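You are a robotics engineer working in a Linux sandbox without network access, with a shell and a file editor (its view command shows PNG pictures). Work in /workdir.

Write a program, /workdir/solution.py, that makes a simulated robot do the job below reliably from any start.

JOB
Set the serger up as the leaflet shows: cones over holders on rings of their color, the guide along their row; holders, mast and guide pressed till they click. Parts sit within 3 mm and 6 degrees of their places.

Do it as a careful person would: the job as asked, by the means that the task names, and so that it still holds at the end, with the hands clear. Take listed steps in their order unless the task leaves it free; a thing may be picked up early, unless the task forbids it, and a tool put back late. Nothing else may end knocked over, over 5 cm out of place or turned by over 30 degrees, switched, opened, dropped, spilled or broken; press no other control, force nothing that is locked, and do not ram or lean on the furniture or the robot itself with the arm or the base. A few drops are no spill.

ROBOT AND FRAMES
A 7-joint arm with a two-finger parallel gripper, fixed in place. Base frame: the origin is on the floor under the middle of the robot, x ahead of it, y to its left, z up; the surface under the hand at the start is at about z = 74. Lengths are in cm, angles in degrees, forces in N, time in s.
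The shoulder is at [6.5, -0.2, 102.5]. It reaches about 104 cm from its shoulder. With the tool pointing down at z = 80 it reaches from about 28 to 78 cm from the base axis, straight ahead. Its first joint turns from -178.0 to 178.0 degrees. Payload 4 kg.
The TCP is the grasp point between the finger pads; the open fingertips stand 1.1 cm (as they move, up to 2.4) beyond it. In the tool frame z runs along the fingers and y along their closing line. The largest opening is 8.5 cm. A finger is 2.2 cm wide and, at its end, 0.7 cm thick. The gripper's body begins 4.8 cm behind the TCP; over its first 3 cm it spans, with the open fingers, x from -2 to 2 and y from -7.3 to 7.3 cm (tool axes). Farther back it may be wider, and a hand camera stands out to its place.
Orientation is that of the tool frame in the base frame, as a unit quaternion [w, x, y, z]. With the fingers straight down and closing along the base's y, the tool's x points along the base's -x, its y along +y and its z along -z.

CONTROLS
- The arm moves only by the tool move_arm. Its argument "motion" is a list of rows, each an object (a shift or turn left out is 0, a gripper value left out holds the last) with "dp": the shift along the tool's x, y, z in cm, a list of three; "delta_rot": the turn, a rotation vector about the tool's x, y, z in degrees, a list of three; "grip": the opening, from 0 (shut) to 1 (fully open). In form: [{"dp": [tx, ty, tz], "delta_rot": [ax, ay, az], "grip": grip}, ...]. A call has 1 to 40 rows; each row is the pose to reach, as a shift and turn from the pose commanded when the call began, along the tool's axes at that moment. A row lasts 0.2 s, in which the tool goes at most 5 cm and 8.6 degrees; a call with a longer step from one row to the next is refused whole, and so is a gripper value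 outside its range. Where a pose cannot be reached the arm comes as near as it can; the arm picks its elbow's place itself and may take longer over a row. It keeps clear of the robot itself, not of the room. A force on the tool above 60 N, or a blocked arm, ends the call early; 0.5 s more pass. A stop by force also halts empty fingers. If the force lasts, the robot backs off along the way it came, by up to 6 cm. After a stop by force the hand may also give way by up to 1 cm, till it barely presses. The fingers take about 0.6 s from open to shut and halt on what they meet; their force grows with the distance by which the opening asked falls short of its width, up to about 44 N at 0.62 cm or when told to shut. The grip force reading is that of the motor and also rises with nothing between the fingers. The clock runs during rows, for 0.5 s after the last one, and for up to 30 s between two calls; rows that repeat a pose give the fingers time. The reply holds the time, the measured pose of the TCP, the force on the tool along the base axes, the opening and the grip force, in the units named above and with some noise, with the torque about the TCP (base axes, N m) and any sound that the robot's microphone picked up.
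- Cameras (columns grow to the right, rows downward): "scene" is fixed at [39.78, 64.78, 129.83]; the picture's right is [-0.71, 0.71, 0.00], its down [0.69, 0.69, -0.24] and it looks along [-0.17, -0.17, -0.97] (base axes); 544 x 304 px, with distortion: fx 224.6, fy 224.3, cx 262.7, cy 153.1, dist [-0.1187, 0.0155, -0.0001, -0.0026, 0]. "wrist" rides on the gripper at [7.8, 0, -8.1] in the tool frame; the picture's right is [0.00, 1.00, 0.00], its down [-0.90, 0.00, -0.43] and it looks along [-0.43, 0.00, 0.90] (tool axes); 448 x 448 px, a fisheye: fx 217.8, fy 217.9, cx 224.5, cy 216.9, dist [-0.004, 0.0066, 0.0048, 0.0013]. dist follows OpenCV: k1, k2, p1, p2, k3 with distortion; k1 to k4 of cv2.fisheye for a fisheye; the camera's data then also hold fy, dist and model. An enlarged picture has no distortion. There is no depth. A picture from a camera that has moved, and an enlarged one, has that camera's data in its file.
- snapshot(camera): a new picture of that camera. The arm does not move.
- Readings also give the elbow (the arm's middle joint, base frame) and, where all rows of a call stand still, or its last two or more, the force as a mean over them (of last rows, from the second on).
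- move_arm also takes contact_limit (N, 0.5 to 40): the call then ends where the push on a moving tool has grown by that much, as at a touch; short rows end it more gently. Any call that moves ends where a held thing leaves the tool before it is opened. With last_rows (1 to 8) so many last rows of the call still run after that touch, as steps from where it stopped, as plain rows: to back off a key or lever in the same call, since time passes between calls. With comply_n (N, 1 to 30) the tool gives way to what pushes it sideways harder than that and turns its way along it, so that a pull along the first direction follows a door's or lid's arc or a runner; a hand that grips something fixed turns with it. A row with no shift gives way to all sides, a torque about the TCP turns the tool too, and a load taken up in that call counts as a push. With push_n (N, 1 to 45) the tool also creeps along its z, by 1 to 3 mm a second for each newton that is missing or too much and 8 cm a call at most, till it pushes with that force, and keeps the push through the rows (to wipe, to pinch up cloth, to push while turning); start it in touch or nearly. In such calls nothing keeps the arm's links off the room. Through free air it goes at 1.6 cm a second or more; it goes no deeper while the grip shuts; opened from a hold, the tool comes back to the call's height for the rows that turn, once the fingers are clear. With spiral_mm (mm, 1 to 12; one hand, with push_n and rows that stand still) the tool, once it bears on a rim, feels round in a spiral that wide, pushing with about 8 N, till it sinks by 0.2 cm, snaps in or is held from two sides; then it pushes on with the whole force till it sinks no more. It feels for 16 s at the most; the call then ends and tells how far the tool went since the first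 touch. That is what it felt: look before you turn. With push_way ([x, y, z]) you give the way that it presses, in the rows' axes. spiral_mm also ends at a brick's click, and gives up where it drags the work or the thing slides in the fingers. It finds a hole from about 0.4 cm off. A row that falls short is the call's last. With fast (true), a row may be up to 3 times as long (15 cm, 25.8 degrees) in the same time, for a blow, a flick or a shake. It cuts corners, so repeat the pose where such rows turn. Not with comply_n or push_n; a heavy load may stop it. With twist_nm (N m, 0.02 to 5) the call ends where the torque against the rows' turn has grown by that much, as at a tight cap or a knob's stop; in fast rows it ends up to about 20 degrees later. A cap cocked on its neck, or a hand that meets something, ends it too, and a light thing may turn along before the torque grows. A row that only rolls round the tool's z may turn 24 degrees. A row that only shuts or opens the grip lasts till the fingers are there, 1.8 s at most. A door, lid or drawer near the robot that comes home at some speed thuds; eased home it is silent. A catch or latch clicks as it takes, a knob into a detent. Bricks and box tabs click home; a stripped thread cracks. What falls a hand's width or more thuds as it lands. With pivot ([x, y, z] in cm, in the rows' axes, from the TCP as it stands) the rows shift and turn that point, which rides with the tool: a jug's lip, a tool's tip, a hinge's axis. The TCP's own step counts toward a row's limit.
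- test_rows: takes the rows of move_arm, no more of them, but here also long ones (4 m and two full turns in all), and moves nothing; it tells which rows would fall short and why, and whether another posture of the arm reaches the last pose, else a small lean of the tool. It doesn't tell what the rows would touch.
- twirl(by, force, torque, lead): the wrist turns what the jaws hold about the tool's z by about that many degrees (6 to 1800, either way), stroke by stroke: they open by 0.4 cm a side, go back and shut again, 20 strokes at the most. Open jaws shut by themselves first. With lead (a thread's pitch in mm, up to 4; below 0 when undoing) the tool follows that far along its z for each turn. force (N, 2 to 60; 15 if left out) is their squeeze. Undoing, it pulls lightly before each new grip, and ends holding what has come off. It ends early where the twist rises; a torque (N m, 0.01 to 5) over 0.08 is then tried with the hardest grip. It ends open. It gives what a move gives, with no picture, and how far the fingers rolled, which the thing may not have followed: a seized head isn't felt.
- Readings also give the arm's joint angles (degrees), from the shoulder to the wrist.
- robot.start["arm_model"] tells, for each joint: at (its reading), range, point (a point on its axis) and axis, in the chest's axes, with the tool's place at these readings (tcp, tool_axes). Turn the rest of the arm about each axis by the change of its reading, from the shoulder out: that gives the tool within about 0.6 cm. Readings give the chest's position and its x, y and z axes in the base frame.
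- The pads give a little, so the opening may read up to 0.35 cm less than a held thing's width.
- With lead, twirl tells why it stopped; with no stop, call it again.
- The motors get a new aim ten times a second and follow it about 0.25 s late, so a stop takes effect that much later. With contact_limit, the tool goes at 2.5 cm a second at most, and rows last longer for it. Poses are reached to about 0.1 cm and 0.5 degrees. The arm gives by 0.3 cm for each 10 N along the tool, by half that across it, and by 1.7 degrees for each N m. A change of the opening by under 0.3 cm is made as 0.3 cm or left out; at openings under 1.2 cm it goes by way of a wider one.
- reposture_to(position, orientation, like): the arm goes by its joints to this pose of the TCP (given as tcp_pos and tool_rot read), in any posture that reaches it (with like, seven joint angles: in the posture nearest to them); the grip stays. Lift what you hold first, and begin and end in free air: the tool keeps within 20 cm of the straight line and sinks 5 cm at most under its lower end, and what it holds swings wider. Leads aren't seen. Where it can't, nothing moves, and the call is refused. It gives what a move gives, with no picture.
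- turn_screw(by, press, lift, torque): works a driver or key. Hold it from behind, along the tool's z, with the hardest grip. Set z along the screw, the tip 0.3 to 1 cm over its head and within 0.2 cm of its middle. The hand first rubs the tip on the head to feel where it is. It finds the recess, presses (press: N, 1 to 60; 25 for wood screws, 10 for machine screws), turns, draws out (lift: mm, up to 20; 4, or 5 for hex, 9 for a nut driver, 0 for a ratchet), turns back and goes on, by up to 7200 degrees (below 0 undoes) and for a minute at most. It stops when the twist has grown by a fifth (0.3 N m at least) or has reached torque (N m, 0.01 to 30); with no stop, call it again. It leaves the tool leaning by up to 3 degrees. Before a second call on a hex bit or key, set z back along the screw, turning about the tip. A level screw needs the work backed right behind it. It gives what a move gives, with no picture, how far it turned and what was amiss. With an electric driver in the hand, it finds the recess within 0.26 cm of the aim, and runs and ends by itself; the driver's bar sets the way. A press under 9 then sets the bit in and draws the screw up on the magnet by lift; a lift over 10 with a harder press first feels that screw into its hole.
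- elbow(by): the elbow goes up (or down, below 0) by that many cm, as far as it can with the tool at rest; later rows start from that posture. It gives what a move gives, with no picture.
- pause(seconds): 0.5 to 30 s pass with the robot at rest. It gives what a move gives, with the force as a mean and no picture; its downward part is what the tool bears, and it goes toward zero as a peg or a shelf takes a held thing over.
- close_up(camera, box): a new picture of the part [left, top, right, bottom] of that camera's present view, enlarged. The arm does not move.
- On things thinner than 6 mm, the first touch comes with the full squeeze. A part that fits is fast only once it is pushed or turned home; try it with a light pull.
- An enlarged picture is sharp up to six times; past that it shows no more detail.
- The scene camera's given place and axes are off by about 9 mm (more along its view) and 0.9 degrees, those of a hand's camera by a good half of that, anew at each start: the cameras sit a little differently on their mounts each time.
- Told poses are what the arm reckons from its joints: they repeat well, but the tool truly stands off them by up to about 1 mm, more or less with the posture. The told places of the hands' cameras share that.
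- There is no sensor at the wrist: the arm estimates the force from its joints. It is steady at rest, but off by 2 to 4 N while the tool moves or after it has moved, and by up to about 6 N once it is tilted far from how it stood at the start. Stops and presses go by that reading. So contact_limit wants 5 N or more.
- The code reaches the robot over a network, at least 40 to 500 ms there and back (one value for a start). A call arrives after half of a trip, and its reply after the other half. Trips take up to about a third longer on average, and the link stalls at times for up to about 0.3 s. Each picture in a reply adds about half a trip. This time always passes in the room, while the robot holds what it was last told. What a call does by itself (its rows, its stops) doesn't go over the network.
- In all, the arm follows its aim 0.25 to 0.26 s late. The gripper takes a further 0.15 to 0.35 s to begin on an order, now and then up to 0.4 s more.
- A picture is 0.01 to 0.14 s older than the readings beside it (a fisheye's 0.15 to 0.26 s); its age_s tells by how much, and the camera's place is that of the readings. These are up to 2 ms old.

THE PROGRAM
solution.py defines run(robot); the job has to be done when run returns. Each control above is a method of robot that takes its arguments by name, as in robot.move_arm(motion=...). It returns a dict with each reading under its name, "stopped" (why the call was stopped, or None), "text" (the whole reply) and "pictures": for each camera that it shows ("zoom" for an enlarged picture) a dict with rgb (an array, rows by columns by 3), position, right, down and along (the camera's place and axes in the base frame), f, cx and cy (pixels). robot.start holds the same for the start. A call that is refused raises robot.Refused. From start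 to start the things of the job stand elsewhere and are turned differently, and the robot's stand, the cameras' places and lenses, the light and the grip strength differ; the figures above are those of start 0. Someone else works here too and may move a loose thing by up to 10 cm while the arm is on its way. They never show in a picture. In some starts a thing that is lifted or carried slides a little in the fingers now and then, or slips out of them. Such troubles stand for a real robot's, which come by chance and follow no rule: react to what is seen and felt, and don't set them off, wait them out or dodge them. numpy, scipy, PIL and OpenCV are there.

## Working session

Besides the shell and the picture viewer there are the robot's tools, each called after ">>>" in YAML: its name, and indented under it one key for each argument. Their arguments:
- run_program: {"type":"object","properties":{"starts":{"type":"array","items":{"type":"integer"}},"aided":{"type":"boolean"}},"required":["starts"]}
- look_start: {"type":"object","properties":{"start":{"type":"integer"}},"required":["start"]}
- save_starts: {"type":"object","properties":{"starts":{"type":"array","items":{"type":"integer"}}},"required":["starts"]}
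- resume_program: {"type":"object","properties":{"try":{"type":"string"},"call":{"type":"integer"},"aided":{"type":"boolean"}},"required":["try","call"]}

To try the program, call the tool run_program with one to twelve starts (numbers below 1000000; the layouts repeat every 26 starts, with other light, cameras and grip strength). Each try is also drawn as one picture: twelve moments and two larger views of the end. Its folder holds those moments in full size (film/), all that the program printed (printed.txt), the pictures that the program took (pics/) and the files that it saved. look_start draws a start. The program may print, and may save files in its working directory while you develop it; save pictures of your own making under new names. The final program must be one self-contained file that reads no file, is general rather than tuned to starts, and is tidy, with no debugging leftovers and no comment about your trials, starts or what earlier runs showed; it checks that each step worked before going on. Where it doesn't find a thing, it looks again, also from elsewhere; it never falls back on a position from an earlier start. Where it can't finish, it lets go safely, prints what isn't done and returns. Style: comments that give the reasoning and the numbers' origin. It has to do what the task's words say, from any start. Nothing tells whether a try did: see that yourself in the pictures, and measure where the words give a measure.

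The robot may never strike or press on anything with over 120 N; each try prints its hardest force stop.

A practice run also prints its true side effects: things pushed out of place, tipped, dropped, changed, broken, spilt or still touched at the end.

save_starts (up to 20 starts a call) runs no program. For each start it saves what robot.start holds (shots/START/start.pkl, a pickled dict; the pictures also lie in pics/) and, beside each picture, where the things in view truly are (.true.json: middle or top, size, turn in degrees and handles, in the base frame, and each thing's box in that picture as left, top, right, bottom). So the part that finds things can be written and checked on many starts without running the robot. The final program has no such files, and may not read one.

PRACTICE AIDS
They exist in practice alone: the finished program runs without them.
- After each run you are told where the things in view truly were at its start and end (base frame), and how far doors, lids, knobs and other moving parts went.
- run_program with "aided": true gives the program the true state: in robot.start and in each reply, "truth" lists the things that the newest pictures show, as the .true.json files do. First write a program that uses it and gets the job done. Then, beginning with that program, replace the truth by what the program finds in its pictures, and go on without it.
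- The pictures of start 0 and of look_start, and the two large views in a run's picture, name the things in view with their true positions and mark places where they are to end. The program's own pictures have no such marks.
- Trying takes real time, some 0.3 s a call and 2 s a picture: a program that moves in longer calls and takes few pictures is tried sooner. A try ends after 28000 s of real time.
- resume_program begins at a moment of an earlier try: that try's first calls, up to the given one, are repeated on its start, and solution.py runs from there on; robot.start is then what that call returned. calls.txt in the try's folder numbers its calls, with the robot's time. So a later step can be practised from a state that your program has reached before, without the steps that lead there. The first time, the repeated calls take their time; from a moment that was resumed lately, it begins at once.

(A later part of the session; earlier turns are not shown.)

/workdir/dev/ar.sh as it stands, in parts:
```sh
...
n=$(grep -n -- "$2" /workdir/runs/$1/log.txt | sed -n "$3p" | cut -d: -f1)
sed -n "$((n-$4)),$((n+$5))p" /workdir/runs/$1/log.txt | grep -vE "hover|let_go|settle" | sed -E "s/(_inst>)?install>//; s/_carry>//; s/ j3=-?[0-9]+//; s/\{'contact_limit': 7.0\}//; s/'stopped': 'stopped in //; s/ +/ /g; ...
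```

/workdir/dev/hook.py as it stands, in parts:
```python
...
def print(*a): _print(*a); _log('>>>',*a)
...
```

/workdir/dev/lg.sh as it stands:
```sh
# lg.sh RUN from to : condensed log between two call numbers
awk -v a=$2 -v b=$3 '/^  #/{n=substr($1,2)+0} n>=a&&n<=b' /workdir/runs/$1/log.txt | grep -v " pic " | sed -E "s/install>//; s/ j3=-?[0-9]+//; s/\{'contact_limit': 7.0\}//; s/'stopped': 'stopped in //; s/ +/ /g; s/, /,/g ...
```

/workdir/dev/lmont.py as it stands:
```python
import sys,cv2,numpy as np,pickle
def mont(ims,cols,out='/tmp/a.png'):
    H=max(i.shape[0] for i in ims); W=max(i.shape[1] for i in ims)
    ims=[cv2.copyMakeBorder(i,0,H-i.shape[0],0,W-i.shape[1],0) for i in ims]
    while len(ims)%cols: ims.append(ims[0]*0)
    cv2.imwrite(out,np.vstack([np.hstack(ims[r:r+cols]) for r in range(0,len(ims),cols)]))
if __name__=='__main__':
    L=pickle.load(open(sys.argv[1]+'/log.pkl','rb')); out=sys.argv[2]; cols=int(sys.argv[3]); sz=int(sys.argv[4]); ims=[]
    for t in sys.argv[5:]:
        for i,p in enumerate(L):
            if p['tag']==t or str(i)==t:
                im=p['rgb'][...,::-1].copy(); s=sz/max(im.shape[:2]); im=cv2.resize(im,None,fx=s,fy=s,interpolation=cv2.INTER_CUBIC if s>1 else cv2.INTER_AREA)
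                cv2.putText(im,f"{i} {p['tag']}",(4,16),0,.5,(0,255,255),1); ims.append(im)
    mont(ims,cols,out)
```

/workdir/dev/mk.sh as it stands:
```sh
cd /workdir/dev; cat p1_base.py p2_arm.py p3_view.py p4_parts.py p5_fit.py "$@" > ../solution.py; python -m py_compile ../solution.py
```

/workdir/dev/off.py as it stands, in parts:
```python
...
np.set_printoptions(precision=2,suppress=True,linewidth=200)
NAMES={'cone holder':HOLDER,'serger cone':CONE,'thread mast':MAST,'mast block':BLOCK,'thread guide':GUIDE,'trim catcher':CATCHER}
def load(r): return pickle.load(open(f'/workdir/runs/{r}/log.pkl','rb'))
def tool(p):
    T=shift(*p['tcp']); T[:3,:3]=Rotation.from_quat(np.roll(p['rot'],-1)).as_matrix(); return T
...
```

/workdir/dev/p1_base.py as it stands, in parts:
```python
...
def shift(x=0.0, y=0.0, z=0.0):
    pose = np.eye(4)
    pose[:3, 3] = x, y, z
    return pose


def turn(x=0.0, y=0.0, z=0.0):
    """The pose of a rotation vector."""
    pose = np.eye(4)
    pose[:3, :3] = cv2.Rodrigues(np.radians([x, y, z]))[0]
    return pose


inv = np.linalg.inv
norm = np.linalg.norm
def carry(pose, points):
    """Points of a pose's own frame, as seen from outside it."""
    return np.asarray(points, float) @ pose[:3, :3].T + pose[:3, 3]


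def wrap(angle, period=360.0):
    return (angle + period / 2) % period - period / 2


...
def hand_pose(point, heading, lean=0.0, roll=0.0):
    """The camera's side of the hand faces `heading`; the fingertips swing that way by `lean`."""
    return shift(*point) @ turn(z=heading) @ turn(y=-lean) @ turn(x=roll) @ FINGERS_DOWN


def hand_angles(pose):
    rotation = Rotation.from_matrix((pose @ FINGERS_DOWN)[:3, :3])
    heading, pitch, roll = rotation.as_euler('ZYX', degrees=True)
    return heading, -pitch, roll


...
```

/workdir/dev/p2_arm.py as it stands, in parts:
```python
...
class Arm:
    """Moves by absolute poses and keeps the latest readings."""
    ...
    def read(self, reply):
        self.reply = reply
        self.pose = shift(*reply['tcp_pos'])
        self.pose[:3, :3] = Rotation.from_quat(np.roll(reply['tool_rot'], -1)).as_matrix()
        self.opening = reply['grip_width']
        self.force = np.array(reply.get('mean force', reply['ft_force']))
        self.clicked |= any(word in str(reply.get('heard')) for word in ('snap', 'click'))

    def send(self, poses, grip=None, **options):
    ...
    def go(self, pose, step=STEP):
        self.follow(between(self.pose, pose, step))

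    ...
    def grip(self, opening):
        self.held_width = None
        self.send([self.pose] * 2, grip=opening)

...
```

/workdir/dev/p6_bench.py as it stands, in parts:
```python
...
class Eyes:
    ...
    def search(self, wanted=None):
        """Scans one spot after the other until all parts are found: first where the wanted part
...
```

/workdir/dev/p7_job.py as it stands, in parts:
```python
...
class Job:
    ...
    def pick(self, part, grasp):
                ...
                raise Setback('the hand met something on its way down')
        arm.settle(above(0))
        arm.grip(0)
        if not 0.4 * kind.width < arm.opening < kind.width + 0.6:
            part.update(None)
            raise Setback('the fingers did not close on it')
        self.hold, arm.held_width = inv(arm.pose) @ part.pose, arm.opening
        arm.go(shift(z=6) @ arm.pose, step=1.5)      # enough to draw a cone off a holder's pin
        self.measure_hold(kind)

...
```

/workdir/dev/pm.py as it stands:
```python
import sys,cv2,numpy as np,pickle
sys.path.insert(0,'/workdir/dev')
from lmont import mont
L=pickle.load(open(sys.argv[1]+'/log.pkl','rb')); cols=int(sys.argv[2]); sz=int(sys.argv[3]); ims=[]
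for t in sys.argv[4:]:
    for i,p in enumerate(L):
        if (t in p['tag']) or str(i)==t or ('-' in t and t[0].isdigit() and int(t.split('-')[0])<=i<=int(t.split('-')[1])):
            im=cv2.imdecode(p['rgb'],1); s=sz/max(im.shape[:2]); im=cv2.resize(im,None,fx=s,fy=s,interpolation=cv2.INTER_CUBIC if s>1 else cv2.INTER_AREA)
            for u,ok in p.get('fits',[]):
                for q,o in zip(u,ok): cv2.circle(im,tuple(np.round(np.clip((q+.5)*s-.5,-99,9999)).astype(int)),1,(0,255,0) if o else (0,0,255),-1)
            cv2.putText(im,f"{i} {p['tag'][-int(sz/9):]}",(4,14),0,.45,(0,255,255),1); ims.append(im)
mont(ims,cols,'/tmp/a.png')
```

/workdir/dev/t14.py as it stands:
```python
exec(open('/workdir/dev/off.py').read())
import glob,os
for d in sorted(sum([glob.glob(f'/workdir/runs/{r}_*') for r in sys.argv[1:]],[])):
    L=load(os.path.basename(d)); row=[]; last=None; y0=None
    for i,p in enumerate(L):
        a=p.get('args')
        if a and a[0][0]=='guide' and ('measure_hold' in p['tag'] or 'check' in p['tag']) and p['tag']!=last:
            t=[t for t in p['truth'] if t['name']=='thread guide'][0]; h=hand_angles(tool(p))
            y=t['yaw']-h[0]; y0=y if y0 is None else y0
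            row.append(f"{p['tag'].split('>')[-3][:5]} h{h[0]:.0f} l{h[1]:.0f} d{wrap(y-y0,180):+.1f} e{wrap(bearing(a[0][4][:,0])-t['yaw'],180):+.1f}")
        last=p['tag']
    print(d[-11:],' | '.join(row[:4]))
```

```bash
cd /workdir && for d in runs/029_* runs/031_*; do n=$(grep -c "slipped" $d/log.txt); if [ $n -gt 0 ]; then echo "$d"; grep -E "pick>go|carry_over p|>>>" $d/log.txt | grep -B2 "slipped" | grep -v "^--" | sed -E "s/install>//; s/ +/ /g; s/, /,/g; s/F\[[^]]*\]//; s/j3=-?[0-9]+//; s/\{'stopped': 'stopped in//; s/: the held thing left the tool'//; s/: it slipped out of the fingers//; s/seat>carry_over//" | paste - - - | cut -c1-230; fi; done; python dev/t14.py 031
```

```text
runs/029_start64
 #221 408s pick>go p[39.75,60.88,88.71] a[59.8,9.9,0.1]  w4.84 f46  	 #223 412s  p[40.51,26.68,94.26] a[2.8,9.8,-0.0]  w1.87 f2   row 14,'heard': 'thud'}	>>> red cone
runs/029_start65
 #272 412s pick>go p[46.03,51.47,88.58] a[75.5,0.1,-0.2]  w4.99 f36  	 #274 416s  p[68.84,23.2,94.62] a[38.3,0.3,-0.5]  w0.0 f21   row 13,'heard': 'thud'}	>>> blue cone
runs/029_start68
 #278 416s pick>go p[42.34,29.11,88.68] a[45.1,0.1,-0.3]  w4.96 f49  	 #280 418s  p[35.36,19.62,93.13] a[21.3,-0.2,-0.4]  w2.92 f3   row 7}	>>> yellow cone
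runs/029_start75
 #235 373s  p[39.67,-3.99,94.4] a[-15.3,0.1,-0.2]  w5.01 f42  	 #261 409s pick>go p[55.39,37.29,88.74] a[60.0,0.2,0.0]  w3.25 f3   row 5}	>>> red cone
runs/031_start47
 #61 113s pick>go p[27.51,-20.46,85.12] a[-45.0,0.2,0.3]  w2.24 f44  	 #63 117s  p[44.08,-26.23,91.03] a[-11.8,2.9,0.5]  w0.0 f33   row 14}	>>> holder
runs/031_start60
 #236 387s pick>go p[86.02,-5.9,88.85] a[-15.2,20.0,0.1]  w5.01 f43  	 #238 390s  p[75.97,-7.29,94.83] a[-23.3,20.2,0.1]  w0.08 f3   row 8,'heard': 'thud'}	>>> red cone
 #387 607s pick>go p[21.34,-62.17,85.22] a[129.7,-19.9,0.1]  w0.29 f39  	 #389 610s  p[29.11,-51.59,90.95] a[179.3,-20.0,-0.2]  w0.0 f32   row 11,'heard': 'thud'}	>>> trim catcher
 #408 646s  p[16.19,-34.26,91.0] a[-114.1,-20.1,1.2]  w0.29 f38  	 #409 649s  p[26.66,-34.82,85.98] a[-134.5,-20.5,1.5]  w0.0 f36   row 14,'heard': 'thud'}	>>> trim catcher
runs/031_start64
 #351 639s  p[56.4,16.19,109.3] a[77.8,-0.3,0.1]  w2.15 f47  	 #387 695s pick>go p[72.08,-7.32,85.21] a[-101.2,-20.2,-0.3]  w0.0 f38   row 5}	>>> trim catcher
runs/031_start78
 #244 376s pick>go p[10.28,64.48,88.62] a[89.8,-0.1,-0.1]  w5.07 f40  	 #246 379s  p[16.43,55.68,91.38] a[75.5,0.0,-0.2]  w3.2 f2   row 8}	>>> red cone
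 #324 491s pick>go p[24.78,69.71,102.15] a[71.6,19.6,0.4]  w1.48 f40  	 #327 495s  p[34.33,51.58,114.27] a[116.3,19.8,-0.0]  w0.0 f30   row 16,'heard': 'thud'}	>>> mast
runs/031_start79
 #113 202s pick>go p[60.94,11.31,85.17] a[15.1,0.1,-0.0]  w2.18 f41  	 #115 204s  p[62.41,9.24,90.99] a[29.7,0.2,-0.2]  w0.0 f34   row 7,'heard': 'thud'}	>>> holder
 #359 582s  p[56.32,-3.71,109.4] a[-78.4,0.0,0.3]  w2.15 f42  	 #393 630s pick>go p[51.99,-48.94,85.17] a[-142.8,36.0,-0.4]  w0.0 f33   row 5}	>>> trim catcher
031_start47 
031_start60 pick h-140 l-0 d+0.0 e-0.7 | carry h34 l0 d-0.5 e-0.1 | enter h34 l-0 d-0.5 e-0.0 | check h33 l-0 d+0.7 e-0.5
031_start64 pick h46 l-0 d+0.0 e-0.1 | carry h78 l-0 d+3.7 e-0.2 | enter h74 l-0 d+3.2 e+0.2 | check h74 l1 d+3.8 e+0.1
031_start69 pick h-71 l-0 d+0.0 e-0.3 | carry h124 l-0 d-0.6 e+0.3 | enter h123 l-0 d+0.1 e-0.3 | check h123 l0 d+0.1 e+0.1
031_start76 pick h11 l-0 d+0.0 e-0.3 | carry h35 l0 d-0.5 e+0.0 | enter h35 l0 d-0.5 e-0.0 | check h34 l-0 d-0.4 e+0.2
031_start77 pick h-64 l0 d+0.0 e-0.5 | carry h-78 l0 d-0.0 e-0.5 | enter h-78 l0 d-0.5 e-0.2 | check h-78 l0 d-0.5 e-0.2
031_start78 
031_start79 pick h-78 l-0 d+0.0 e-0.0 | carry h-78 l0 d+0.2 e-0.1 | enter h-78 l-0 d+0.2 e-0.1 | check h-79 l0 d-0.7 e+0.3
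```

```bash
cd /workdir/dev && cat > t15.py <<'E'
exec(open('/workdir/dev/off.py').read())
import glob,os,re,collections
N={'holder':'cone holder','cone':'serger cone','mast':'thread mast','guide':'thread guide'}
cnt=collections.Counter()
for d in sorted(sum([glob.glob(f'/workdir/runs/{r}_*') for r in sys.argv[1:]],[])):
    L=load(os.path.basename(d)); row=[]; last=None; prev=None
    slips=[int(m) for m in re.findall(r'#(\d+) [^\n]*\n>>> [^\n]*slipped',open(d+'/log.txt').read())]
    names=re.findall(r'>>> ([^\n]*): it slipped',open(d+'/log.txt').read())
    ev=[(n,'OUT-'+k.split()[-1]) for n,k in zip(slips,names)]
    for i,p in enumerate(L):
        a=p.get('args')
        if a and 'measure_hold' in p['tag'] and p['tag']!=last and 'enter' not in p['tag']:
            nm=N.get(a[0][0],a[0][0]); K=NAMES[nm]; c=np.vstack(K.pieces); c=carry(a[0][1],(c.min(0)+c.max(0))/2)
            ts=[t for t in p['truth'] if t['name']==nm]
            if ts:
                t=min(ts,key=lambda t:norm(c-t['centre'])); T=inv(tool(p)); q=carry(T,t['centre'])
                if 'pick' in p['tag']: prev=carry(T,c); cnt[nm]+=1
                dd=q-prev; prev=q
                if abs(dd[2])>0.3 or (4<t['tilt']<60): ev.append((p['n'],f"{a[0][0][-7:]}{'L' if 'pick' in p['tag'] else 'C'}({dd[0]:.1f},{dd[2]:.1f},t{t['tilt']},w{p['w']})"))
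        last=p['tag']
    if ev: print(d[-11:].replace('_start','/'),' '.join(f"{n}:{e}" for n,e in sorted(ev)))
print(cnt)
E
python t15.py 023 028 029 031
```

```text
023/23 51:holderC(0.0,-0.6,t1,w2.2) 148:OUT-holder 185:holderC(-0.2,-0.7,t0,w2.2) 203:OUT-cone 424:catcherC(0.3,0.9,t2,w0.29)
023/24 63:holderC(-0.3,-0.6,t0,w2.21) 94:holderC(-0.2,-0.5,t0,w2.35) 128:holderC(-0.2,-0.8,t0,w2.4) 159:holderC(-0.1,-0.8,t0,w2.21) 241:OUT-cone
023/25 70:holderC(-0.3,-0.6,t0,w2.21) 103:holderC(-0.1,-0.7,t0,w2.21) 177:holderC(-0.1,-0.6,t0,w2.21) 195:OUT-cone
023/46 66:holderC(-0.3,-0.6,t0,w2.2) 166:holderC(-0.2,-0.5,t0,w2.2)
023/47 55:OUT-holder
023/48 51:holderL(-0.1,-0.0,t5,w2.32) 102:holderC(-0.1,-0.3,t0,w2.24) 360:mastL(0.5,-0.9,t0,w1.48) 523:catcherL(-0.2,0.3,t4,w0.28) 585:catcherL(-0.2,0.3,t4,w0.28)
028/53 235:coneC(-0.2,1.1,t1,w4.6) 349:OUT-catcher 402:OUT-catcher 420:OUT-catcher
028/54 260:OUT-cone
028/55 187:OUT-cone 234:coneC(-0.1,0.4,t1,w4.88) 263:coneC(-0.1,0.4,t0,w4.72)
028/56 56:OUT-holder 340:holderC(-0.1,0.1,t33,w2.38) 423:coneC(-0.0,0.5,t1,w4.72)
028/63 60:holderC(-0.0,-0.4,t0,w2.2) 146:holderC(-0.0,-0.4,t0,w2.2)
029/64 50:holderC(0.0,-0.5,t1,w2.18) 223:OUT-cone 388:coneC(-0.3,0.5,t4,w4.64)
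029/65 274:OUT-cone
029/68 280:OUT-cone
029/74 51:holderL(0.2,-0.0,t5,w2.32) 86:holderC(0.0,-0.4,t0,w2.2)
029/75 261:OUT-cone 283:coneC(-0.0,0.3,t0,w4.96)
031/47 63:OUT-holder
031/60 185:coneC(-0.1,0.7,t0,w4.64) 238:OUT-cone 315:mastL(-1.7,3.1,t0,w1.48) 319:mastC(0.0,-0.1,t8,w1.48) 389:OUT-catcher 409:OUT-catcher
031/64 53:holderC(0.0,-0.5,t1,w2.18) 387:OUT-catcher
031/69 57:holderC(0.1,-0.6,t0,w2.21) 196:coneC(-0.0,0.5,t0,w4.73)
031/78 246:OUT-cone 327:OUT-mast
031/79 115:OUT-holder 393:OUT-catcher 422:catcherL(-0.3,0.3,t88,w0.3)
Counter({'serger cone': 156, 'cone holder': 154, 'trim catcher': 54, 'thread mast': 37, 'thread guide': 36})
```

```bash
cd /workdir && cat > dev/cl.sh <<'E'
# cl.sh RUN from to
awk -v a=$2 -v b=$3 '/^  #/{n=substr($1,2)+0} n>=a&&n<=b' /workdir/runs/$1/log.txt | grep -v "settle" | sed -E "s/install>//; s/ j3=-?[0-9]+//; s/ +/ /g; s/, /,/g; s/moved.*truth/truth/; s/moved.*//; s/F\[[^]]*\]//; s/\{'contact_limit': 7.0\}//; s/'stopped': 'stopped in //; s/search>scan>//; s/>inspect_loose>inspect>look//" | cut -c1-130 | awk '/ pic /{ if(n){print p, l, "(" n ")"}; n=0; p=$1" "$3" "$4; next} /^ fit/{ l=$0; n++; next} {if(n){print p, l, "(" n ")"}; n=0; print}' | grep -v "hover\|let_go"
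E
sh dev/cl.sh 031_start47 56 200 | head -70
```

```text
 #60 112s pick>grip p[27.43,-20.48,79.15] a[-45.0,0.2,0.3]  w2.31 f44 
 #61 113s pick>go p[27.51,-20.46,85.12] a[-45.0,0.2,0.3]  w2.24 f44 
#62 36 pick>measure_hold>look  fit holder 0.82 at [-17.49 -1.07 6.01] tilt 4.0 truth off [ 0.04 -0.04 0.01] tilt 4 (3)
 #63 117s seat>carry_over p[44.08,-26.23,91.03] a[-11.8,2.9,0.5]  w0.0 f33 {row 14: the held thing left the tool'}
>>> holder: it slipped out of the fingers
#69 38 find_upright  fit holder 0.14 at [-22.34 26.09 0. ] tilt 0.0 truth off [ 0.49 26.99 0. ] tilt 0 (1)
#72 40 find_upright  fit holder 0.13 at [19.02 -7.39 0. ] tilt 0.0 truth off [-8. -5.52 0. ] tilt 0 (1)
#80 44 find_fallen>survey>look  fit holder 0.30 at [-23.88 -2.11 3.54] tilt 112.7 truth off [-15.1 9.19 -2.44] tilt 0 (17)
#87 47 find_fallen>survey>look  fit holder 0.20 at [-21.41 32.49 2.31] tilt 111.3 truth off [ 4. 30.02 -0.42] tilt 0 (3)
#90 49 find_upright  fit holder 0.12 at [18.96 -7.42 0. ] tilt 0.0 truth off [-8.06 -5.5 0. ] tilt 0 (1)
#96 52 find_fallen>survey>look  fit holder 0.28 at [ 13.83 -13.46 1.94] tilt 112.3 truth off [-16.92 -7.74 -0.82] tilt 0 (19)
#103 55 find_fallen>survey>look  fit holder 0.31 at [-24.61 12.11 1.77] tilt 112.8 truth off [-7.95 17.37 -4.21] tilt 0 (3)
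#106 57 find_upright  fit holder 0.26 at [-24.54 -0.75 0. ] tilt 0.0 truth off [-16.33 9.95 -3.2 ] tilt 0 (1)
#133 69 find_upright  fit holder 0.24 at [-24.42 -0.65 0. ] tilt 0.0 truth off [-16.18 9.93 -3.2 ] tilt 0 (1)
#139 72 find_fallen>survey>look  fit holder 0.31 at [-24.14 -1.21 2.72] tilt 115.5 truth off [-14.69 10. -3.34] tilt 0 (17)
#145 75 find_fallen>survey>look  fit holder 0.29 at [-24.48 0.2 2.38] tilt 112.3 truth off [-16.34 8.86 -3.58] tilt 0 (15)
#155 80 find_fallen>survey>look  fit holder 0.22 at [ 14.02 -14.68 5.11] tilt 115.4 truth off [-17.36 -8.83 2.25] tilt 0 (19)
#161 83 find_fallen>survey>look  fit holder 0.21 at [ 14. -12.32 5.18] tilt 113.1 truth off [-15.78 -7.15 2.4 ] tilt 0 (19)
#173 89 find_fallen>survey>look  fit holder 0.21 at [-11.58 70.67 1.15] tilt 102.0 truth off [23.49 52.87 -1.27] tilt 0 (3)
#179 92 find_fallen>survey>look  fit holder 0.26 at [ 2.81 70.81 1.51] tilt 113.6 truth off [33.59 45.1 -1.3 ] tilt 0 (3)
#190 97 find_fallen>survey>look  fit holder 0.22 at [16.34 -7.89 2.47] tilt 116.2 truth off [-11.92 -4.67 -0.41] tilt 0 (19)
#196 100 find_fallen>survey>look  fit holder 0.21 at [16.3 -7.19 3.5 ] tilt 116.2 truth off [-11.41 -4.22 0.62] tilt 0 (19)
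```

```bash
cd /workdir && sh dev/cl.sh 031_start78 323 400 | head -20; a=$(grep " pic .*survey" runs/031_start78/log.txt | tail -3 | awk '{print $3}'); python dev/pm.py runs/031_start78 4 400 $(grep " pic .*overview" runs/031_start78/log.txt | tail -1 | awk '{print $3}'); cp /tmp/a.png /tmp/b.png;  python dev/pm.py runs/031_start47 4 400 $(grep " pic .*overview" runs/031_start47/log.txt | awk 'substr($1,2)+0>63{print $3}' | head -3); python -c "
import cv2,numpy as np
a=cv2.imread('/tmp/a.png');b=cv2.imread('/tmp/b.png');cv2.imwrite('/tmp/a.png',np.hstack([a[:400,:1200],b[:400,:400]]))"
```

```text
 #323 489s pick>grip p[24.83,69.71,96.17] a[71.6,19.6,0.4]  w1.48 f40 
 #324 491s pick>go p[24.78,69.71,102.15] a[71.6,19.6,0.4]  w1.48 f40 
#326 121 pick>measure_hold>look  fit mast 0.82 at [10.7 25.9 6.86] tilt 0.0 truth off [0.08 0.11 0.06] tilt 0 (3)
 #327 495s seat>carry_over p[34.33,51.58,114.27] a[116.3,19.8,-0.0]  w0.0 f30 {row 16: the held thing left the tool','heard': 'thu
>>> mast: it slipped out of the fingers
#333 123 find_upright  fit mast 0.28 at [11.69 25.42 0.8 ] tilt 0.0 truth off [-9.38 25.08 6.8 ] tilt 61 (1)
#334 124 find_upright  fit mast 0.24 at [-0.01 -4.3 3.6 ] tilt 0.0 truth off [ 3.37 -4.2 9.6 ] tilt 61 (1)
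#337 126 find_upright  fit mast 0.36 at [11.05 26.69 0.8 ] tilt 0.0 truth off [-10.73 25.52 6.8 ] tilt 61 (1)
#338 127 find_upright  fit mast 0.22 at [ 0.04 -4.31 3.6 ] tilt 0.0 truth off [ 3.41 -4.18 9.6 ] tilt 61 (1)
#344 130 find_fallen>survey>look  fit mast 0.42 at [14.82 11.33 0.23] tilt 93.0 truth off [10.93 26.41 -6.59] tilt 61 (27)
#350 133 find_fallen>survey>look  fit mast 0.38 at [-19.24 4.25 0.16] tilt 87.1 truth off [-7.33 -3.48 -5.42] tilt 61 (25)
#353 135 find_upright  fit mast 0.32 at [10.73 25.66 0.8 ] tilt 0.0 truth off [-10.23 24.57 6.8 ] tilt 61 (1)
#354 136 find_upright  fit mast 0.26 at [ 0.17 -4.91 3.6 ] tilt 0.0 truth off [ 3.93 -4.51 9.6 ] tilt 61 (1)
#357 138 find_upright  fit mast 0.40 at [ 0.27 -4.64 3.6 ] tilt 0.0 truth off [ 3.82 -4.24 9.6 ] tilt 61 (1)
#360 140 find_upright  fit mast 0.22 at [ 9.94 25.99 0.8 ] tilt 0.0 truth off [-11.01 24.25 6.8 ] tilt 61 (1)
#363 142 find_upright  fit mast 0.40 at [ 0.86 -4.11 3.6 ] tilt 0.0 truth off [ 3.85 -3.45 9.6 ] tilt 61 (1)
#366 144 find_upright  fit mast 0.45 at [10.61 25.58 0.8 ] tilt 0.0 truth off [-10.26 24.43 6.8 ] tilt 61 (1)
#369 146 find_upright  fit mast 0.33 at [10.12 25.65 0.8 ] tilt 0.0 truth off [-10.65 24.13 6.8 ] tilt 61 (1)
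#386 153 find_upright  fit mast 0.35 at [10.68 24.99 0.8 ] tilt 0.0 truth off [-9.79 24.07 6.8 ] tilt 61 (1)
#387 154 find_upright  fit mast 0.29 at [-0.22 -4.39 3.6 ] tilt 0.0 truth off [ 3.28 -4.41 9.6 ] tilt 61 (1)
```

View /tmp/a.png

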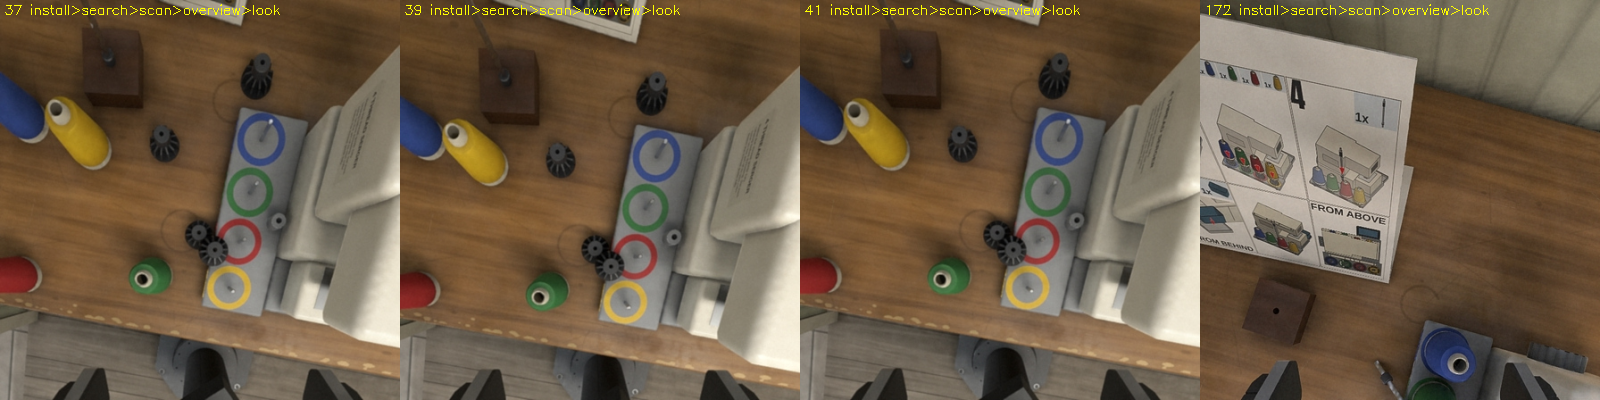

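```bash
cd /workdir && grep -n ">>>" runs/031_start47/log.txt | cut -c1-80; sh dev/cl.sh 031_start47 200 700 | grep -v "find_fallen.*holder 0.[0-3]\|find_upright.*holder 0.[0-4]" | head -48;  python dev/pm.py runs/031_start78 4 400 122 134 137 141
```

```text
90:>>> holder: it slipped out of the fingers
413:>>> holder: the hand met something on its way down
810:>>> holder: it has not clicked
1071:>>> holder: things are no longer where they were
1312:>>> Stopped: the holder is nowhere to be seen.
1313:>>> Not in place: mast, yellow cone, red cone, green cone, blue cone, trim 
 #211 599s pick>grip p[-3.47,-67.25,111.42] a[-98.0,15.1,-0.3]  w3.93 f0 
 #212 603s pick p[39.72,-34.57,103.65] a[19.0,2.9,-0.2]  w3.93 f0 
 #213 606s pick p[42.38,-24.81,87.0] a[44.9,-0.3,0.2]  w3.93 f0 
#215 108 pick  fit holder 0.80 at [-3.59 6.72 0. ] tilt 0.0 truth off [0.07 0.03 0. ] tilt 0 (1)
 #216 609s pick>feel p[42.69,-24.66,81.93] a[44.9,0.0,0.1]  w3.93 f0  
#218 110 pick  fit holder 0.74 at [-3.56 6.75 0. ] tilt 0.0 truth off [0.11 0.04 0. ] tilt 0 (1)
 #219 611s pick>feel p[42.74,-24.57,81.11] a[44.8,0.0,0.1]  w3.93 f0  {row 4: TOUCH'}
>>> holder: the hand met something on its way down
#226 112 find_upright  fit holder 0.84 at [-3.82 6.69 0. ] tilt 0.0 truth off [-0.12 0.17 0. ] tilt 0 (1)
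 #389 1185s pick>grip p[-3.48,-67.21,111.19] a[-98.0,15.2,0.0]  w3.95 f0 
 #390 1189s pick p[56.78,-45.17,92.88] a[-45.2,-0.2,-0.3]  w3.95 f0 
 #391 1191s pick p[56.75,-44.9,87.07] a[-45.2,0.2,0.4]  w3.95 f0 
#393 189 pick  fit holder 0.79 at [20.84 2.2 0. ] tilt 0.0 truth off [ 0.06 -0.03 0. ] tilt 0 (1)
 #394 1194s pick>feel p[56.8,-45.13,81.94] a[-44.7,-0.2,-0.2]  w3.95 f0  
#396 191 pick  fit holder 0.78 at [20.86 2.17 0. ] tilt 0.0 truth off [ 0.06 -0.06 0. ] tilt 0 (1)
 #397 1196s pick>feel p[56.75,-45.17,79.16] a[-45.3,-0.1,-0.1]  w3.95 f0  
 #398 1198s pick>grip p[56.75,-45.16,79.17] a[-45.2,-0.1,-0.1]  w2.29 f44 
 #399 1200s pick>go p[56.75,-45.18,85.16] a[-45.2,-0.1,-0.1]  w2.29 f44 
#400 192 pick>measure_hold>look  fit holder 0.82 at [20.92 2.11 6.06] tilt 0.3 truth off [ 0.05 -0.15 0.06] tilt 0 (3)
 #401 1205s seat>carry_over p[40.7,-29.59,90.81] a[-0.3,-0.0,-0.0]  w2.29 f44 
 #402 1206s seat>carry_over p[37.82,-29.21,90.74] a[0.2,0.3,-0.5]  w2.29 f44 
#403 193 seat>carry_over>measure_hold>look  fit holder 0.73 at [-3.73 0.07 11.61] tilt 0.6 truth off [0.06 0.02 0.02] tilt 0 (3)
#404 194 seat>measure_seat>look  fit ring 0.77 at [-3.64 0.07 3.2 ] tilt 0.0  (1)
 #405 1208s seat>enter>go p[37.9,-29.28,87.88] a[-0.3,-0.1,-0.0]  w2.29 f44 
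 #406 1211s seat>enter>feel p[37.87,-29.31,86.39] a[-0.3,-0.1,-0.0]  w2.29 f44  
#407 195 seat>enter>measure_hold>look  fit holder 0.75 at [-3.66 0.04 7.25] tilt 0.5 truth off [ 0.09 -0.05 0.05] tilt 0 (3)
 #408 1213s seat>lower>feel p[37.94,-29.31,84.8] a[-0.3,-0.1,-0.0]  w2.29 f43  {row 8: TOUCH'}
 #409 1216s seat>press>push p[37.91,-29.38,84.3] a[-0.3,0.1,0.1]  w2.24 f44 {'push_n': 18} 
 #410 1218s seat>press>push p[37.93,-29.41,84.25] a[-0.3,0.1,0.0]  w2.24 f43 {'push_n': 30} 
 #411 1220s seat>press>push p[38.0,-29.39,83.66] a[-0.3,0.3,0.0]  w2.24 f44 {'push_n': 40} 
 #412 1222s seat>press>push p[38.02,-29.4,83.59] a[-0.3,0.3,0.2]  w2.24 f44 {'push_n': 45} 
 #413 1224s seat>press p[38.02,-29.4,83.59] a[-0.3,0.3,0.3]  w2.24 f44 
 #414 1225s seat>press>push p[38.01,-29.37,83.63] a[-0.3,0.1,-0.1]  w2.24 f43 {'push_n': 2} 
#417 196 seat>_c>check>inspect>look  fit holder 0.77 at [-3.72 -0.01 5.14] tilt 1.1 truth off [ 0.04 0.03 -0.05] tilt 1 (1)
>>> holder: it has not clicked
 #544 1638s pick>grip p[-3.43,-67.55,110.65] a[-98.0,14.9,0.7]  w3.95 f0 
 #545 1642s pick p[51.32,-39.62,103.33] a[-54.9,2.9,-0.3]  w3.95 f0 
 #546 1645s pick p[57.2,-27.74,87.09] a[-45.0,-0.5,0.0]  w3.95 f0 
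#548 256 pick  fit holder 0.79 at [ 9.19 14.73 0. ] tilt 0.0 truth off [ 0.08 -0.03 0. ] tilt 0 (1)
 #549 1648s pick>feel p[57.41,-28.02,81.95] a[-45.0,-0.0,0.1]  w3.95 f0  
#551 258 pick>overview  fit holder 0.04 at [ 9.31 14.66 0. ] tilt 0.0 truth off [-1.29 6.04 0. ] tilt 0 (1)
>>> holder: things are no longer where they were
#557 260 find_upright  fit holder 0.86 at [14.35 11.4 0. ] tilt 0.0 truth off [-0.02 0.17 0. ] tilt 0 (1)
>>> Stopped: the holder is nowhere to be seen.
>>> Not in place: mast,yellow cone,red cone,green cone,blue cone,trim catcher,guide,holder,holder,holder,holder
cpu 931
```

View /tmp/a.png

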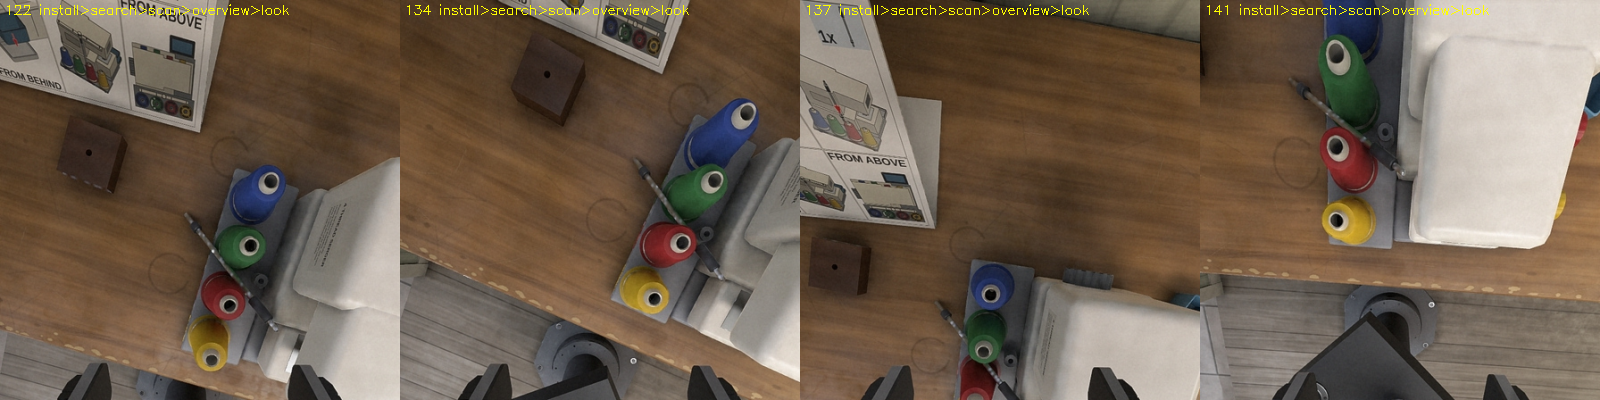

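```bash
cd /workdir/dev && cat > t16.py <<'E'
exec(open('/workdir/dev/off.py').read())
import glob,os,re,collections
rows=[]
for d in sorted(sum([glob.glob(f'/workdir/runs/{r}_*') for r in sys.argv[2:]],[])):
    L=load(os.path.basename(d)); T=open(d+'/log.txt').read().split('\n')
    for i,l in enumerate(T):
        if 'pick>go' in l:
            k=[x for x in T[:i] if x.strip().startswith('fit')][-1].split()[1]
            if k!=sys.argv[1]: continue
            n=int(l.split()[0][1:]); p=[q for q in L if q['n']<n][-1]
            g=re.search(r'p(\[.*?\]) a(\[.*?\]).* w([\d.]+) f(\d+)',T[i-1]); pos=eval(g[1]); ang=eval(g[2])
            t=min([t for t in p['truth'] if t['name'].endswith(k)],key=lambda t:norm(np.subtract(t['centre'],pos)))
            if t['tilt']>10: continue
            ws=[g[3]]; out=''
            for x in T[i:i+14]:
                if 'pick>go' in x or 'carry_over p' in x: ws.append(re.search(r' w([\d.]+)',x)[1])
                if 'slipped' in x: out='OUT'; break
                if 'measure_seat' in x: break
            rows.append(((ang[0]-t['yaw']),round(ang[1]),int(g[4]),ws,out,d[-11:].replace('_start','/')))
import pickle; pickle.dump(rows,open(f'/tmp/{sys.argv[1]}.pkl','wb'))
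w=np.array([float(r[3][0]) for r in rows]); a=np.array([r[0] for r in rows])
print({n:round(abs(np.mean((w-w.mean())*np.exp(1j*np.radians(a*n)))),3) for n in (4,6,8,10,12,14,16,18,20,24)})
E
python t16.py holder 023 028 029 031; python t16.py cone 023 028 029 031; python - <<'E'
import pickle,collections
R=pickle.load(open('/tmp/holder.pkl','rb'))
c=collections.defaultdict(lambda:[0,0,0])
for a,l,f,ws,o,d in R:
    k=(abs(l)>5,round(float(ws[0])/0.04)*0.04); c[k][0]+=1; c[k][1]+=(not o) and float(ws[0])-float(ws[-1])>0.06; c[k][2]+=bool(o)
for k in sorted(c): print(k,c[k])
for r in R:
    if r[4] or float(r[3][0])-float(r[3][-1])>0.06: print(round(r[0]%30),round(r[0]%45),r[1:])
E
```

```text
{4: np.float64(0.009), 6: np.float64(0.015), 8: np.float64(0.041), 10: np.float64(0.016), 12: np.float64(0.005), 14: np.float64(0.003), 16: np.float64(0.007), 18: np.float64(0.002), 20: np.float64(0.006), 24: np.float64(0.004)}
{4: np.float64(0.007), 6: np.float64(0.005), 8: np.float64(0.006), 10: np.float64(0.048), 12: np.float64(0.004), 14: np.float64(0.01), 16: np.float64(0.009), 18: np.float64(0.006), 20: np.float64(0.02), 24: np.float64(0.007)}
(False, 2.16) [3, 0, 0]
(False, 2.2) [4, 0, 0]
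(False, 2.24) [21, 0, 1]
(False, 2.2800000000000002) [12, 0, 1]
(False, 2.32) [30, 1, 3]
(False, 2.36) [29, 0, 0]
(False, 2.4) [35, 1, 0]
(True, 2.2) [1, 0, 0]
(True, 2.24) [3, 0, 0]
(True, 2.2800000000000002) [2, 0, 0]
(True, 2.32) [5, 1, 0]
(True, 2.36) [7, 0, 0]
(True, 2.4) [3, 0, 0]
15 15 (0, 48, ['2.32', '2.32', '2.2'], '', '023/23')
0 15 (0, 48, ['2.32', '0.0'], 'OUT', '023/23')
16 31 (0, 43, ['2.31', '0.0'], 'OUT', '023/47')
4 4 (0, 44, ['2.39', '2.39', '2.31'], '', '023/47')
15 30 (0, 41, ['2.3', '2.3', '0.0'], 'OUT', '028/56')
16 31 (0, 44, ['2.31', '2.24', '0.0'], 'OUT', '031/47')
29 29 (-10, 50, ['2.31', '2.24', '2.21', '2.21'], '', '031/77')
7 22 (0, 42, ['2.26', '2.18', '0.0'], 'OUT', '031/79')
```

```bash
cd /workdir/dev && cat > x_sh.py <<'E'

def run(robot):
    np.set_printoptions(precision=2,suppress=True)
    arm=Arm(robot)
    def tr():
        r=robot.snapshot(camera='wrist')
        return min([q for q in r['truth'] if q['name']=='cone holder'],key=lambda t:norm(t['centre']-arm.pose[:3,3]))
    h0=hand_angles(arm.pose)[0]; z0=79.15
    for rel in (15,16,30,31,13,18,28,33,10,22,0,15,30):
        t=tr()
        if t['tilt']>10: print('fallen'); return
        P=hand_pose((*t['centre'][:2],z0),h0+wrap(t['yaw']+rel-h0,45))
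        arm.go(shift(z=3)@P); arm.go(P,1.5); arm.grip(0); w=[arm.opening]; out=''
        arm.go(shift(z=3)@P,1.5); w.append(arm.opening); U=arm.pose
        for k in range(2):
            arm.send([shift(1.5*np.sin(i*np.pi/5),1.5*(1-np.cos(i*np.pi/5)),0)@U@turn(z=20*np.sin(i*np.pi/10)) for i in range(1,21)]+[U]); w.append(arm.opening)
            if arm.opening<1: out='OUT'; break
        u=tr(); print(rel,w,'f%.0f'%arm.reply['finger_force'],'dz %.2f'%(u['centre'][2]-76-(arm.pose[2,3]-z0)),'tilt',u['tilt'],'rel %.0f'%((hand_angles(arm.pose)[0]-u['yaw'])%45),out)
        if not out: arm.go(shift(z=0.1)@P,1.5)
        arm.grip(4); arm.go(shift(z=3)@arm.pose)
E
sh mk.sh x_sh.py; for r in 031_start77 029_start73; do grep -m1 -B2 "pick>go" ../runs/$r/log.txt | cut -c1-140; done
```

```text
  #53 103s install>pick>settle p[34.21, 7.0, 79.31] a[15.1, -9.8, 0.0] F[-0.1, 0.5, 0.6] w3.96 f0 j3=-23  
  #54 104s install>pick>grip p[34.21, 6.99, 79.32] a[15.1, -9.8, 0.0] F[-0.1, 0.4, 0.6] w2.31 f50 j3=-23  
  #55 106s install>pick>go p[34.19, 7.0, 85.32] a[15.1, -9.8, 0.0] F[-0.9, 0.2, -1.5] w2.24 f50 j3=-27  
  #54 109s install>pick>feel p[27.51, -20.48, 79.13] a[-44.8, 0.1, -0.2] F[2.3, 1.1, -0.7] w3.96 f0 j3=11 {'contact_limit': 7.0} 
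  #55 110s install>pick>grip p[27.51, -20.48, 79.14] a[-44.8, 0.1, -0.2] F[2.2, 1.1, -0.7] w2.32 f39 j3=11  
  #56 112s install>pick>go p[27.47, -20.49, 85.19] a[-44.8, 0.1, -0.2] F[2.1, -0.5, -1.5] w2.32 f39 j3=17  
```

>>> resume_program:
  try: "031_start77"
  call: 53
  aided: true

```text
start 77: the program ran to its end; ended at 348 s after 143 calls; force stops 0; side effects: none; picture: runs/032_start77/film.png
truly, at the start (base frame, cm): serger cone middle [36.4, 40.5, 79.6], turned 64.0 degrees; serger cone middle [56.5, 47.7, 79.6], turned -56.0 degrees; serger cone middle [56.7, 25.6, 79.6], turned 177.0 degrees; serger cone middle [41.4, 24.8, 79.6], turned 68.0 degrees; trim catcher middle [57.9, -38.9, 76.5], turned -115.0 degrees; cone holder middle [46.5, 34.3, 76.0], turned -41.0 degrees; cone holder middle [50.9, 15.1, 76.0], turned -47.0 degrees; cone holder middle [33.8, 6.9, 76.0], turned 76.0 degrees; cone holder middle [66.7, 15.4, 76.0], turned -175.0 degrees; thread mast middle [68.1, 35.4, 87.0], turned -72.0 degrees; thread guide middle [48.7, -27.6, 75.2], turned 14.0 degrees
truly, at the end (base frame, cm): serger cone middle [36.4, 40.5, 79.6], turned 64.0 degrees; serger cone middle [56.5, 47.7, 79.6], turned -56.0 degrees; serger cone middle [56.7, 25.6, 79.6], turned 177.0 degrees; serger cone middle [41.4, 24.8, 79.6], turned 68.0 degrees; trim catcher middle [57.9, -38.9, 76.5], turned -115.0 degrees; cone holder middle [46.5, 34.3, 76.0], turned -41.0 degrees; cone holder middle [50.9, 15.1, 76.0], turned -47.0 degrees; cone holder middle [32.3, 7.0, 76.0], turned 84.0 degrees; cone holder middle [66.7, 15.4, 76.0], turned -175.0 degrees; thread mast middle [68.1, 35.4, 87.0], turned -72.0 degrees; thread guide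 middle [48.7, -27.6, 75.2], turned 14.0 degrees
15 [2.31, 2.21, 2.21, 2.21] f50 dz 0.17 tilt 29 rel 20 
16 [2.31, 2.31, 2.21, 2.21] f49 dz 0.03 tilt 11 rel 22 
30 [2.31, 2.31, 2.21, 2.21] f50 dz 0.01 tilt 4 rel 23 
31 [2.31, 2.31, 2.21, 2.21] f50 dz 0.01 tilt 3 rel 22 
13 [2.31, 2.31, 2.31, 2.31] f50 dz -0.04 tilt 3 rel 16 
18 [2.21, 2.21, 2.21, 2.21] f50 dz -0.01 tilt 5 rel 23 
28 [2.24, 2.24, 2.24, 2.21] f50 dz -0.05 tilt 7 rel 22 
33 [2.31, 2.31, 2.31, 2.31] f50 dz -0.05 tilt 4 rel 30 
10 [2.38, 2.38, 2.38, 2.38] f50 dz 0.00 tilt 2 rel 11 
22 [2.21, 2.21, 2.21, 2.21] f50 dz -0.04 tilt 2 rel 22 
0 [2.41, 2.41, 2.41, 2.41] f50 dz -0.02 tilt 3 rel 0 
15 [2.28, 2.28, 2.24, 2.24] f50 dz 0.00 tilt 3 rel 23 
30 [2.31, 2.31, 2.24, 2.21] f50 dz -0.10 tilt 4 rel 22
```

```bash
cd /workdir/dev && python - <<'E'
import pickle,collections,numpy as np
R=pickle.load(open('/tmp/cone.pkl','rb'))
c=collections.defaultdict(lambda:[0,0,0,[]])
for a,l,f,ws,o,d in R:
    k=int(a%36//3*3); c[k][0]+=1; c[k][1]+=(not o) and float(ws[0])-float(ws[-1])>0.1; c[k][2]+=bool(o); c[k][3].append(float(ws[0]))
for k in sorted(c): print(k,c[k][:3],np.mean(c[k][3]).round(2))
for r in R:
    if r[4] or float(r[3][0])-float(r[3][-1])>0.1: print(round(r[0]%36),r[1:])
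E
sed -e "s/cone holder/serger cone/; s/z0=79.15/z0=82.6/; s/,45))/,36))/; s/%45/%36/; s/-76-/-79.6-/; s/arm.grip(4)/arm.grip(6.5)/; s/for rel in (.*):/for rel in range(0,36,3):/" x_sh.py > x_sh2.py; sh mk.sh x_sh2.py;  grep -B1 "pick>go" ../runs/031_start77/log.txt | grep -m2 "grip.*w[45]" | cut -c1-140
```

```text
0 [11, 0, 1] 4.83
3 [13, 2, 1] 4.91
6 [23, 1, 2] 4.97
9 [6, 1, 1] 5.0
12 [10, 0, 0] 5.03
15 [14, 0, 1] 5.02
18 [10, 0, 2] 5.04
21 [12, 0, 1] 5.03
24 [13, 0, 0] 5.0
27 [8, 0, 0] 4.97
30 [17, 1, 0] 4.9
33 [21, 4, 2] 4.84
8 (0, 48, ['4.99', '4.99', '0.12'], 'OUT', '023/23')
19 (0, 43, ['5.04', '5.04', '0.16'], 'OUT', '023/24')
34 (0, 44, ['4.83', '4.83', '0.0'], 'OUT', '023/25')
4 (10, 39, ['4.84', '4.84', '4.6', '4.6'], '', '028/53')
2 (30, 42, ['4.81', '4.81', '0.0'], 'OUT', '028/54')
21 (10, 39, ['5.0', '3.92'], 'OUT', '028/55')
34 (0, 39, ['4.88', '4.88', '4.72'], '', '028/55')
12 (20, 40, ['4.97', '4.97', '4.75', '4.75'], '', '028/56')
34 (0, 41, ['4.82', '4.82', '4.72'], '', '028/56')
8 (20, 40, ['4.93', '4.93', '4.79', '4.79'], '', '028/61')
34 (10, 45, ['4.84', '4.84', '1.87'], 'OUT', '029/64')
31 (36, 46, ['4.8', '4.8', '4.72', '4.64'], '', '029/64')
6 (0, 37, ['4.92', '4.92', '4.8'], '', '029/65')
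10 (0, 37, ['4.99', '4.99', '0.0'], 'OUT', '029/65')
33 (0, 49, ['4.88', '4.88', '4.75'], '', '029/68')
6 (0, 49, ['4.96', '4.96', '2.92'], 'OUT', '029/68')
4 (0, 42, ['4.93', '3.25'], 'OUT', '029/75')
34 (10, 43, ['4.8', '4.8', '4.64', '4.64'], '', '031/60')
17 (20, 44, ['5.01', '5.01', '0.08'], 'OUT', '031/60')
19 (0, 40, ['5.07', '5.07', '3.2'], 'OUT', '031/78')
  #194 319s install>pick>grip p[41.49, 24.81, 82.6] a[29.7, -0.0, -0.5] F[-1.1, 0.5, 0.5] w4.85 f49 j3=-35  
  #223 361s install>pick>grip p[56.81, 25.65, 82.64] a[29.9, -0.1, 0.1] F[-1.9, 0.0, 0.6] w4.88 f49 j3=-34  
```

```bash
cd /workdir/dev && python - <<'E'
import pickle,collections,numpy as np
R=pickle.load(open('/tmp/holder.pkl','rb'))
c=collections.defaultdict(list)
for a,l,f,ws,o,d in R: c[int(abs(a%45-22.5)//2*2)].append((f,ws[0]))
for k in sorted(c): print(k,' '.join(f"{w[2:]}/{f}" for f,w in sorted(c[k])))
E
```

```text
0 2/38 24/38 24/39 2/40 2/40 23/42 26/42 2/45 18/46 18/47 18/47
2 24/39 23/40 24/40 24/40 24/40 24/40 24/42 24/42 24/42 26/42 23/45 24/46 26/47 24/50
4 27/39 27/39 24/40 19/42 28/42 29/42 23/43 28/44 24/47 25/49 25/49
6 33/37 28/38 32/39 31/40 32/40 3/41 31/41 32/41 33/41 27/43 32/43 32/43 32/43 29/44 29/44 31/44 28/45 29/47 32/47 32/48 32/48 32/49 33/49 23/50 31/50
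8 31/39 32/39 3/40 31/40 31/40 31/42 32/42 31/43 31/44 31/44 31/44 32/44 32/44 3/47 32/49 31/50
10 35/37 36/38 36/40 36/41 38/41 38/41 33/42 35/42 35/43 32/46 36/46 35/49
12 34/40 36/42 37/42 37/44 37/44 35/47 36/47 37/47 38/47 38/47 35/49 38/50
14 36/39 37/40 34/41 36/41 35/42 36/42 35/43 37/44 37/44 37/44 35/47 36/47 35/49
16 4/36 4/38 4/39 38/40 4/41 41/41 35/42 39/44 35/47 41/50
18 4/37 41/40 41/41 39/42 41/42 41/42 39/44 41/44 41/44 39/45 4/47 4/49 41/50 42/50
20 4/37 4/38 4/39 39/41 39/42 4/42 4/42 41/42 41/42 42/46 42/47 42/47 42/50
22 4/39 4/41 39/44 4/49
```

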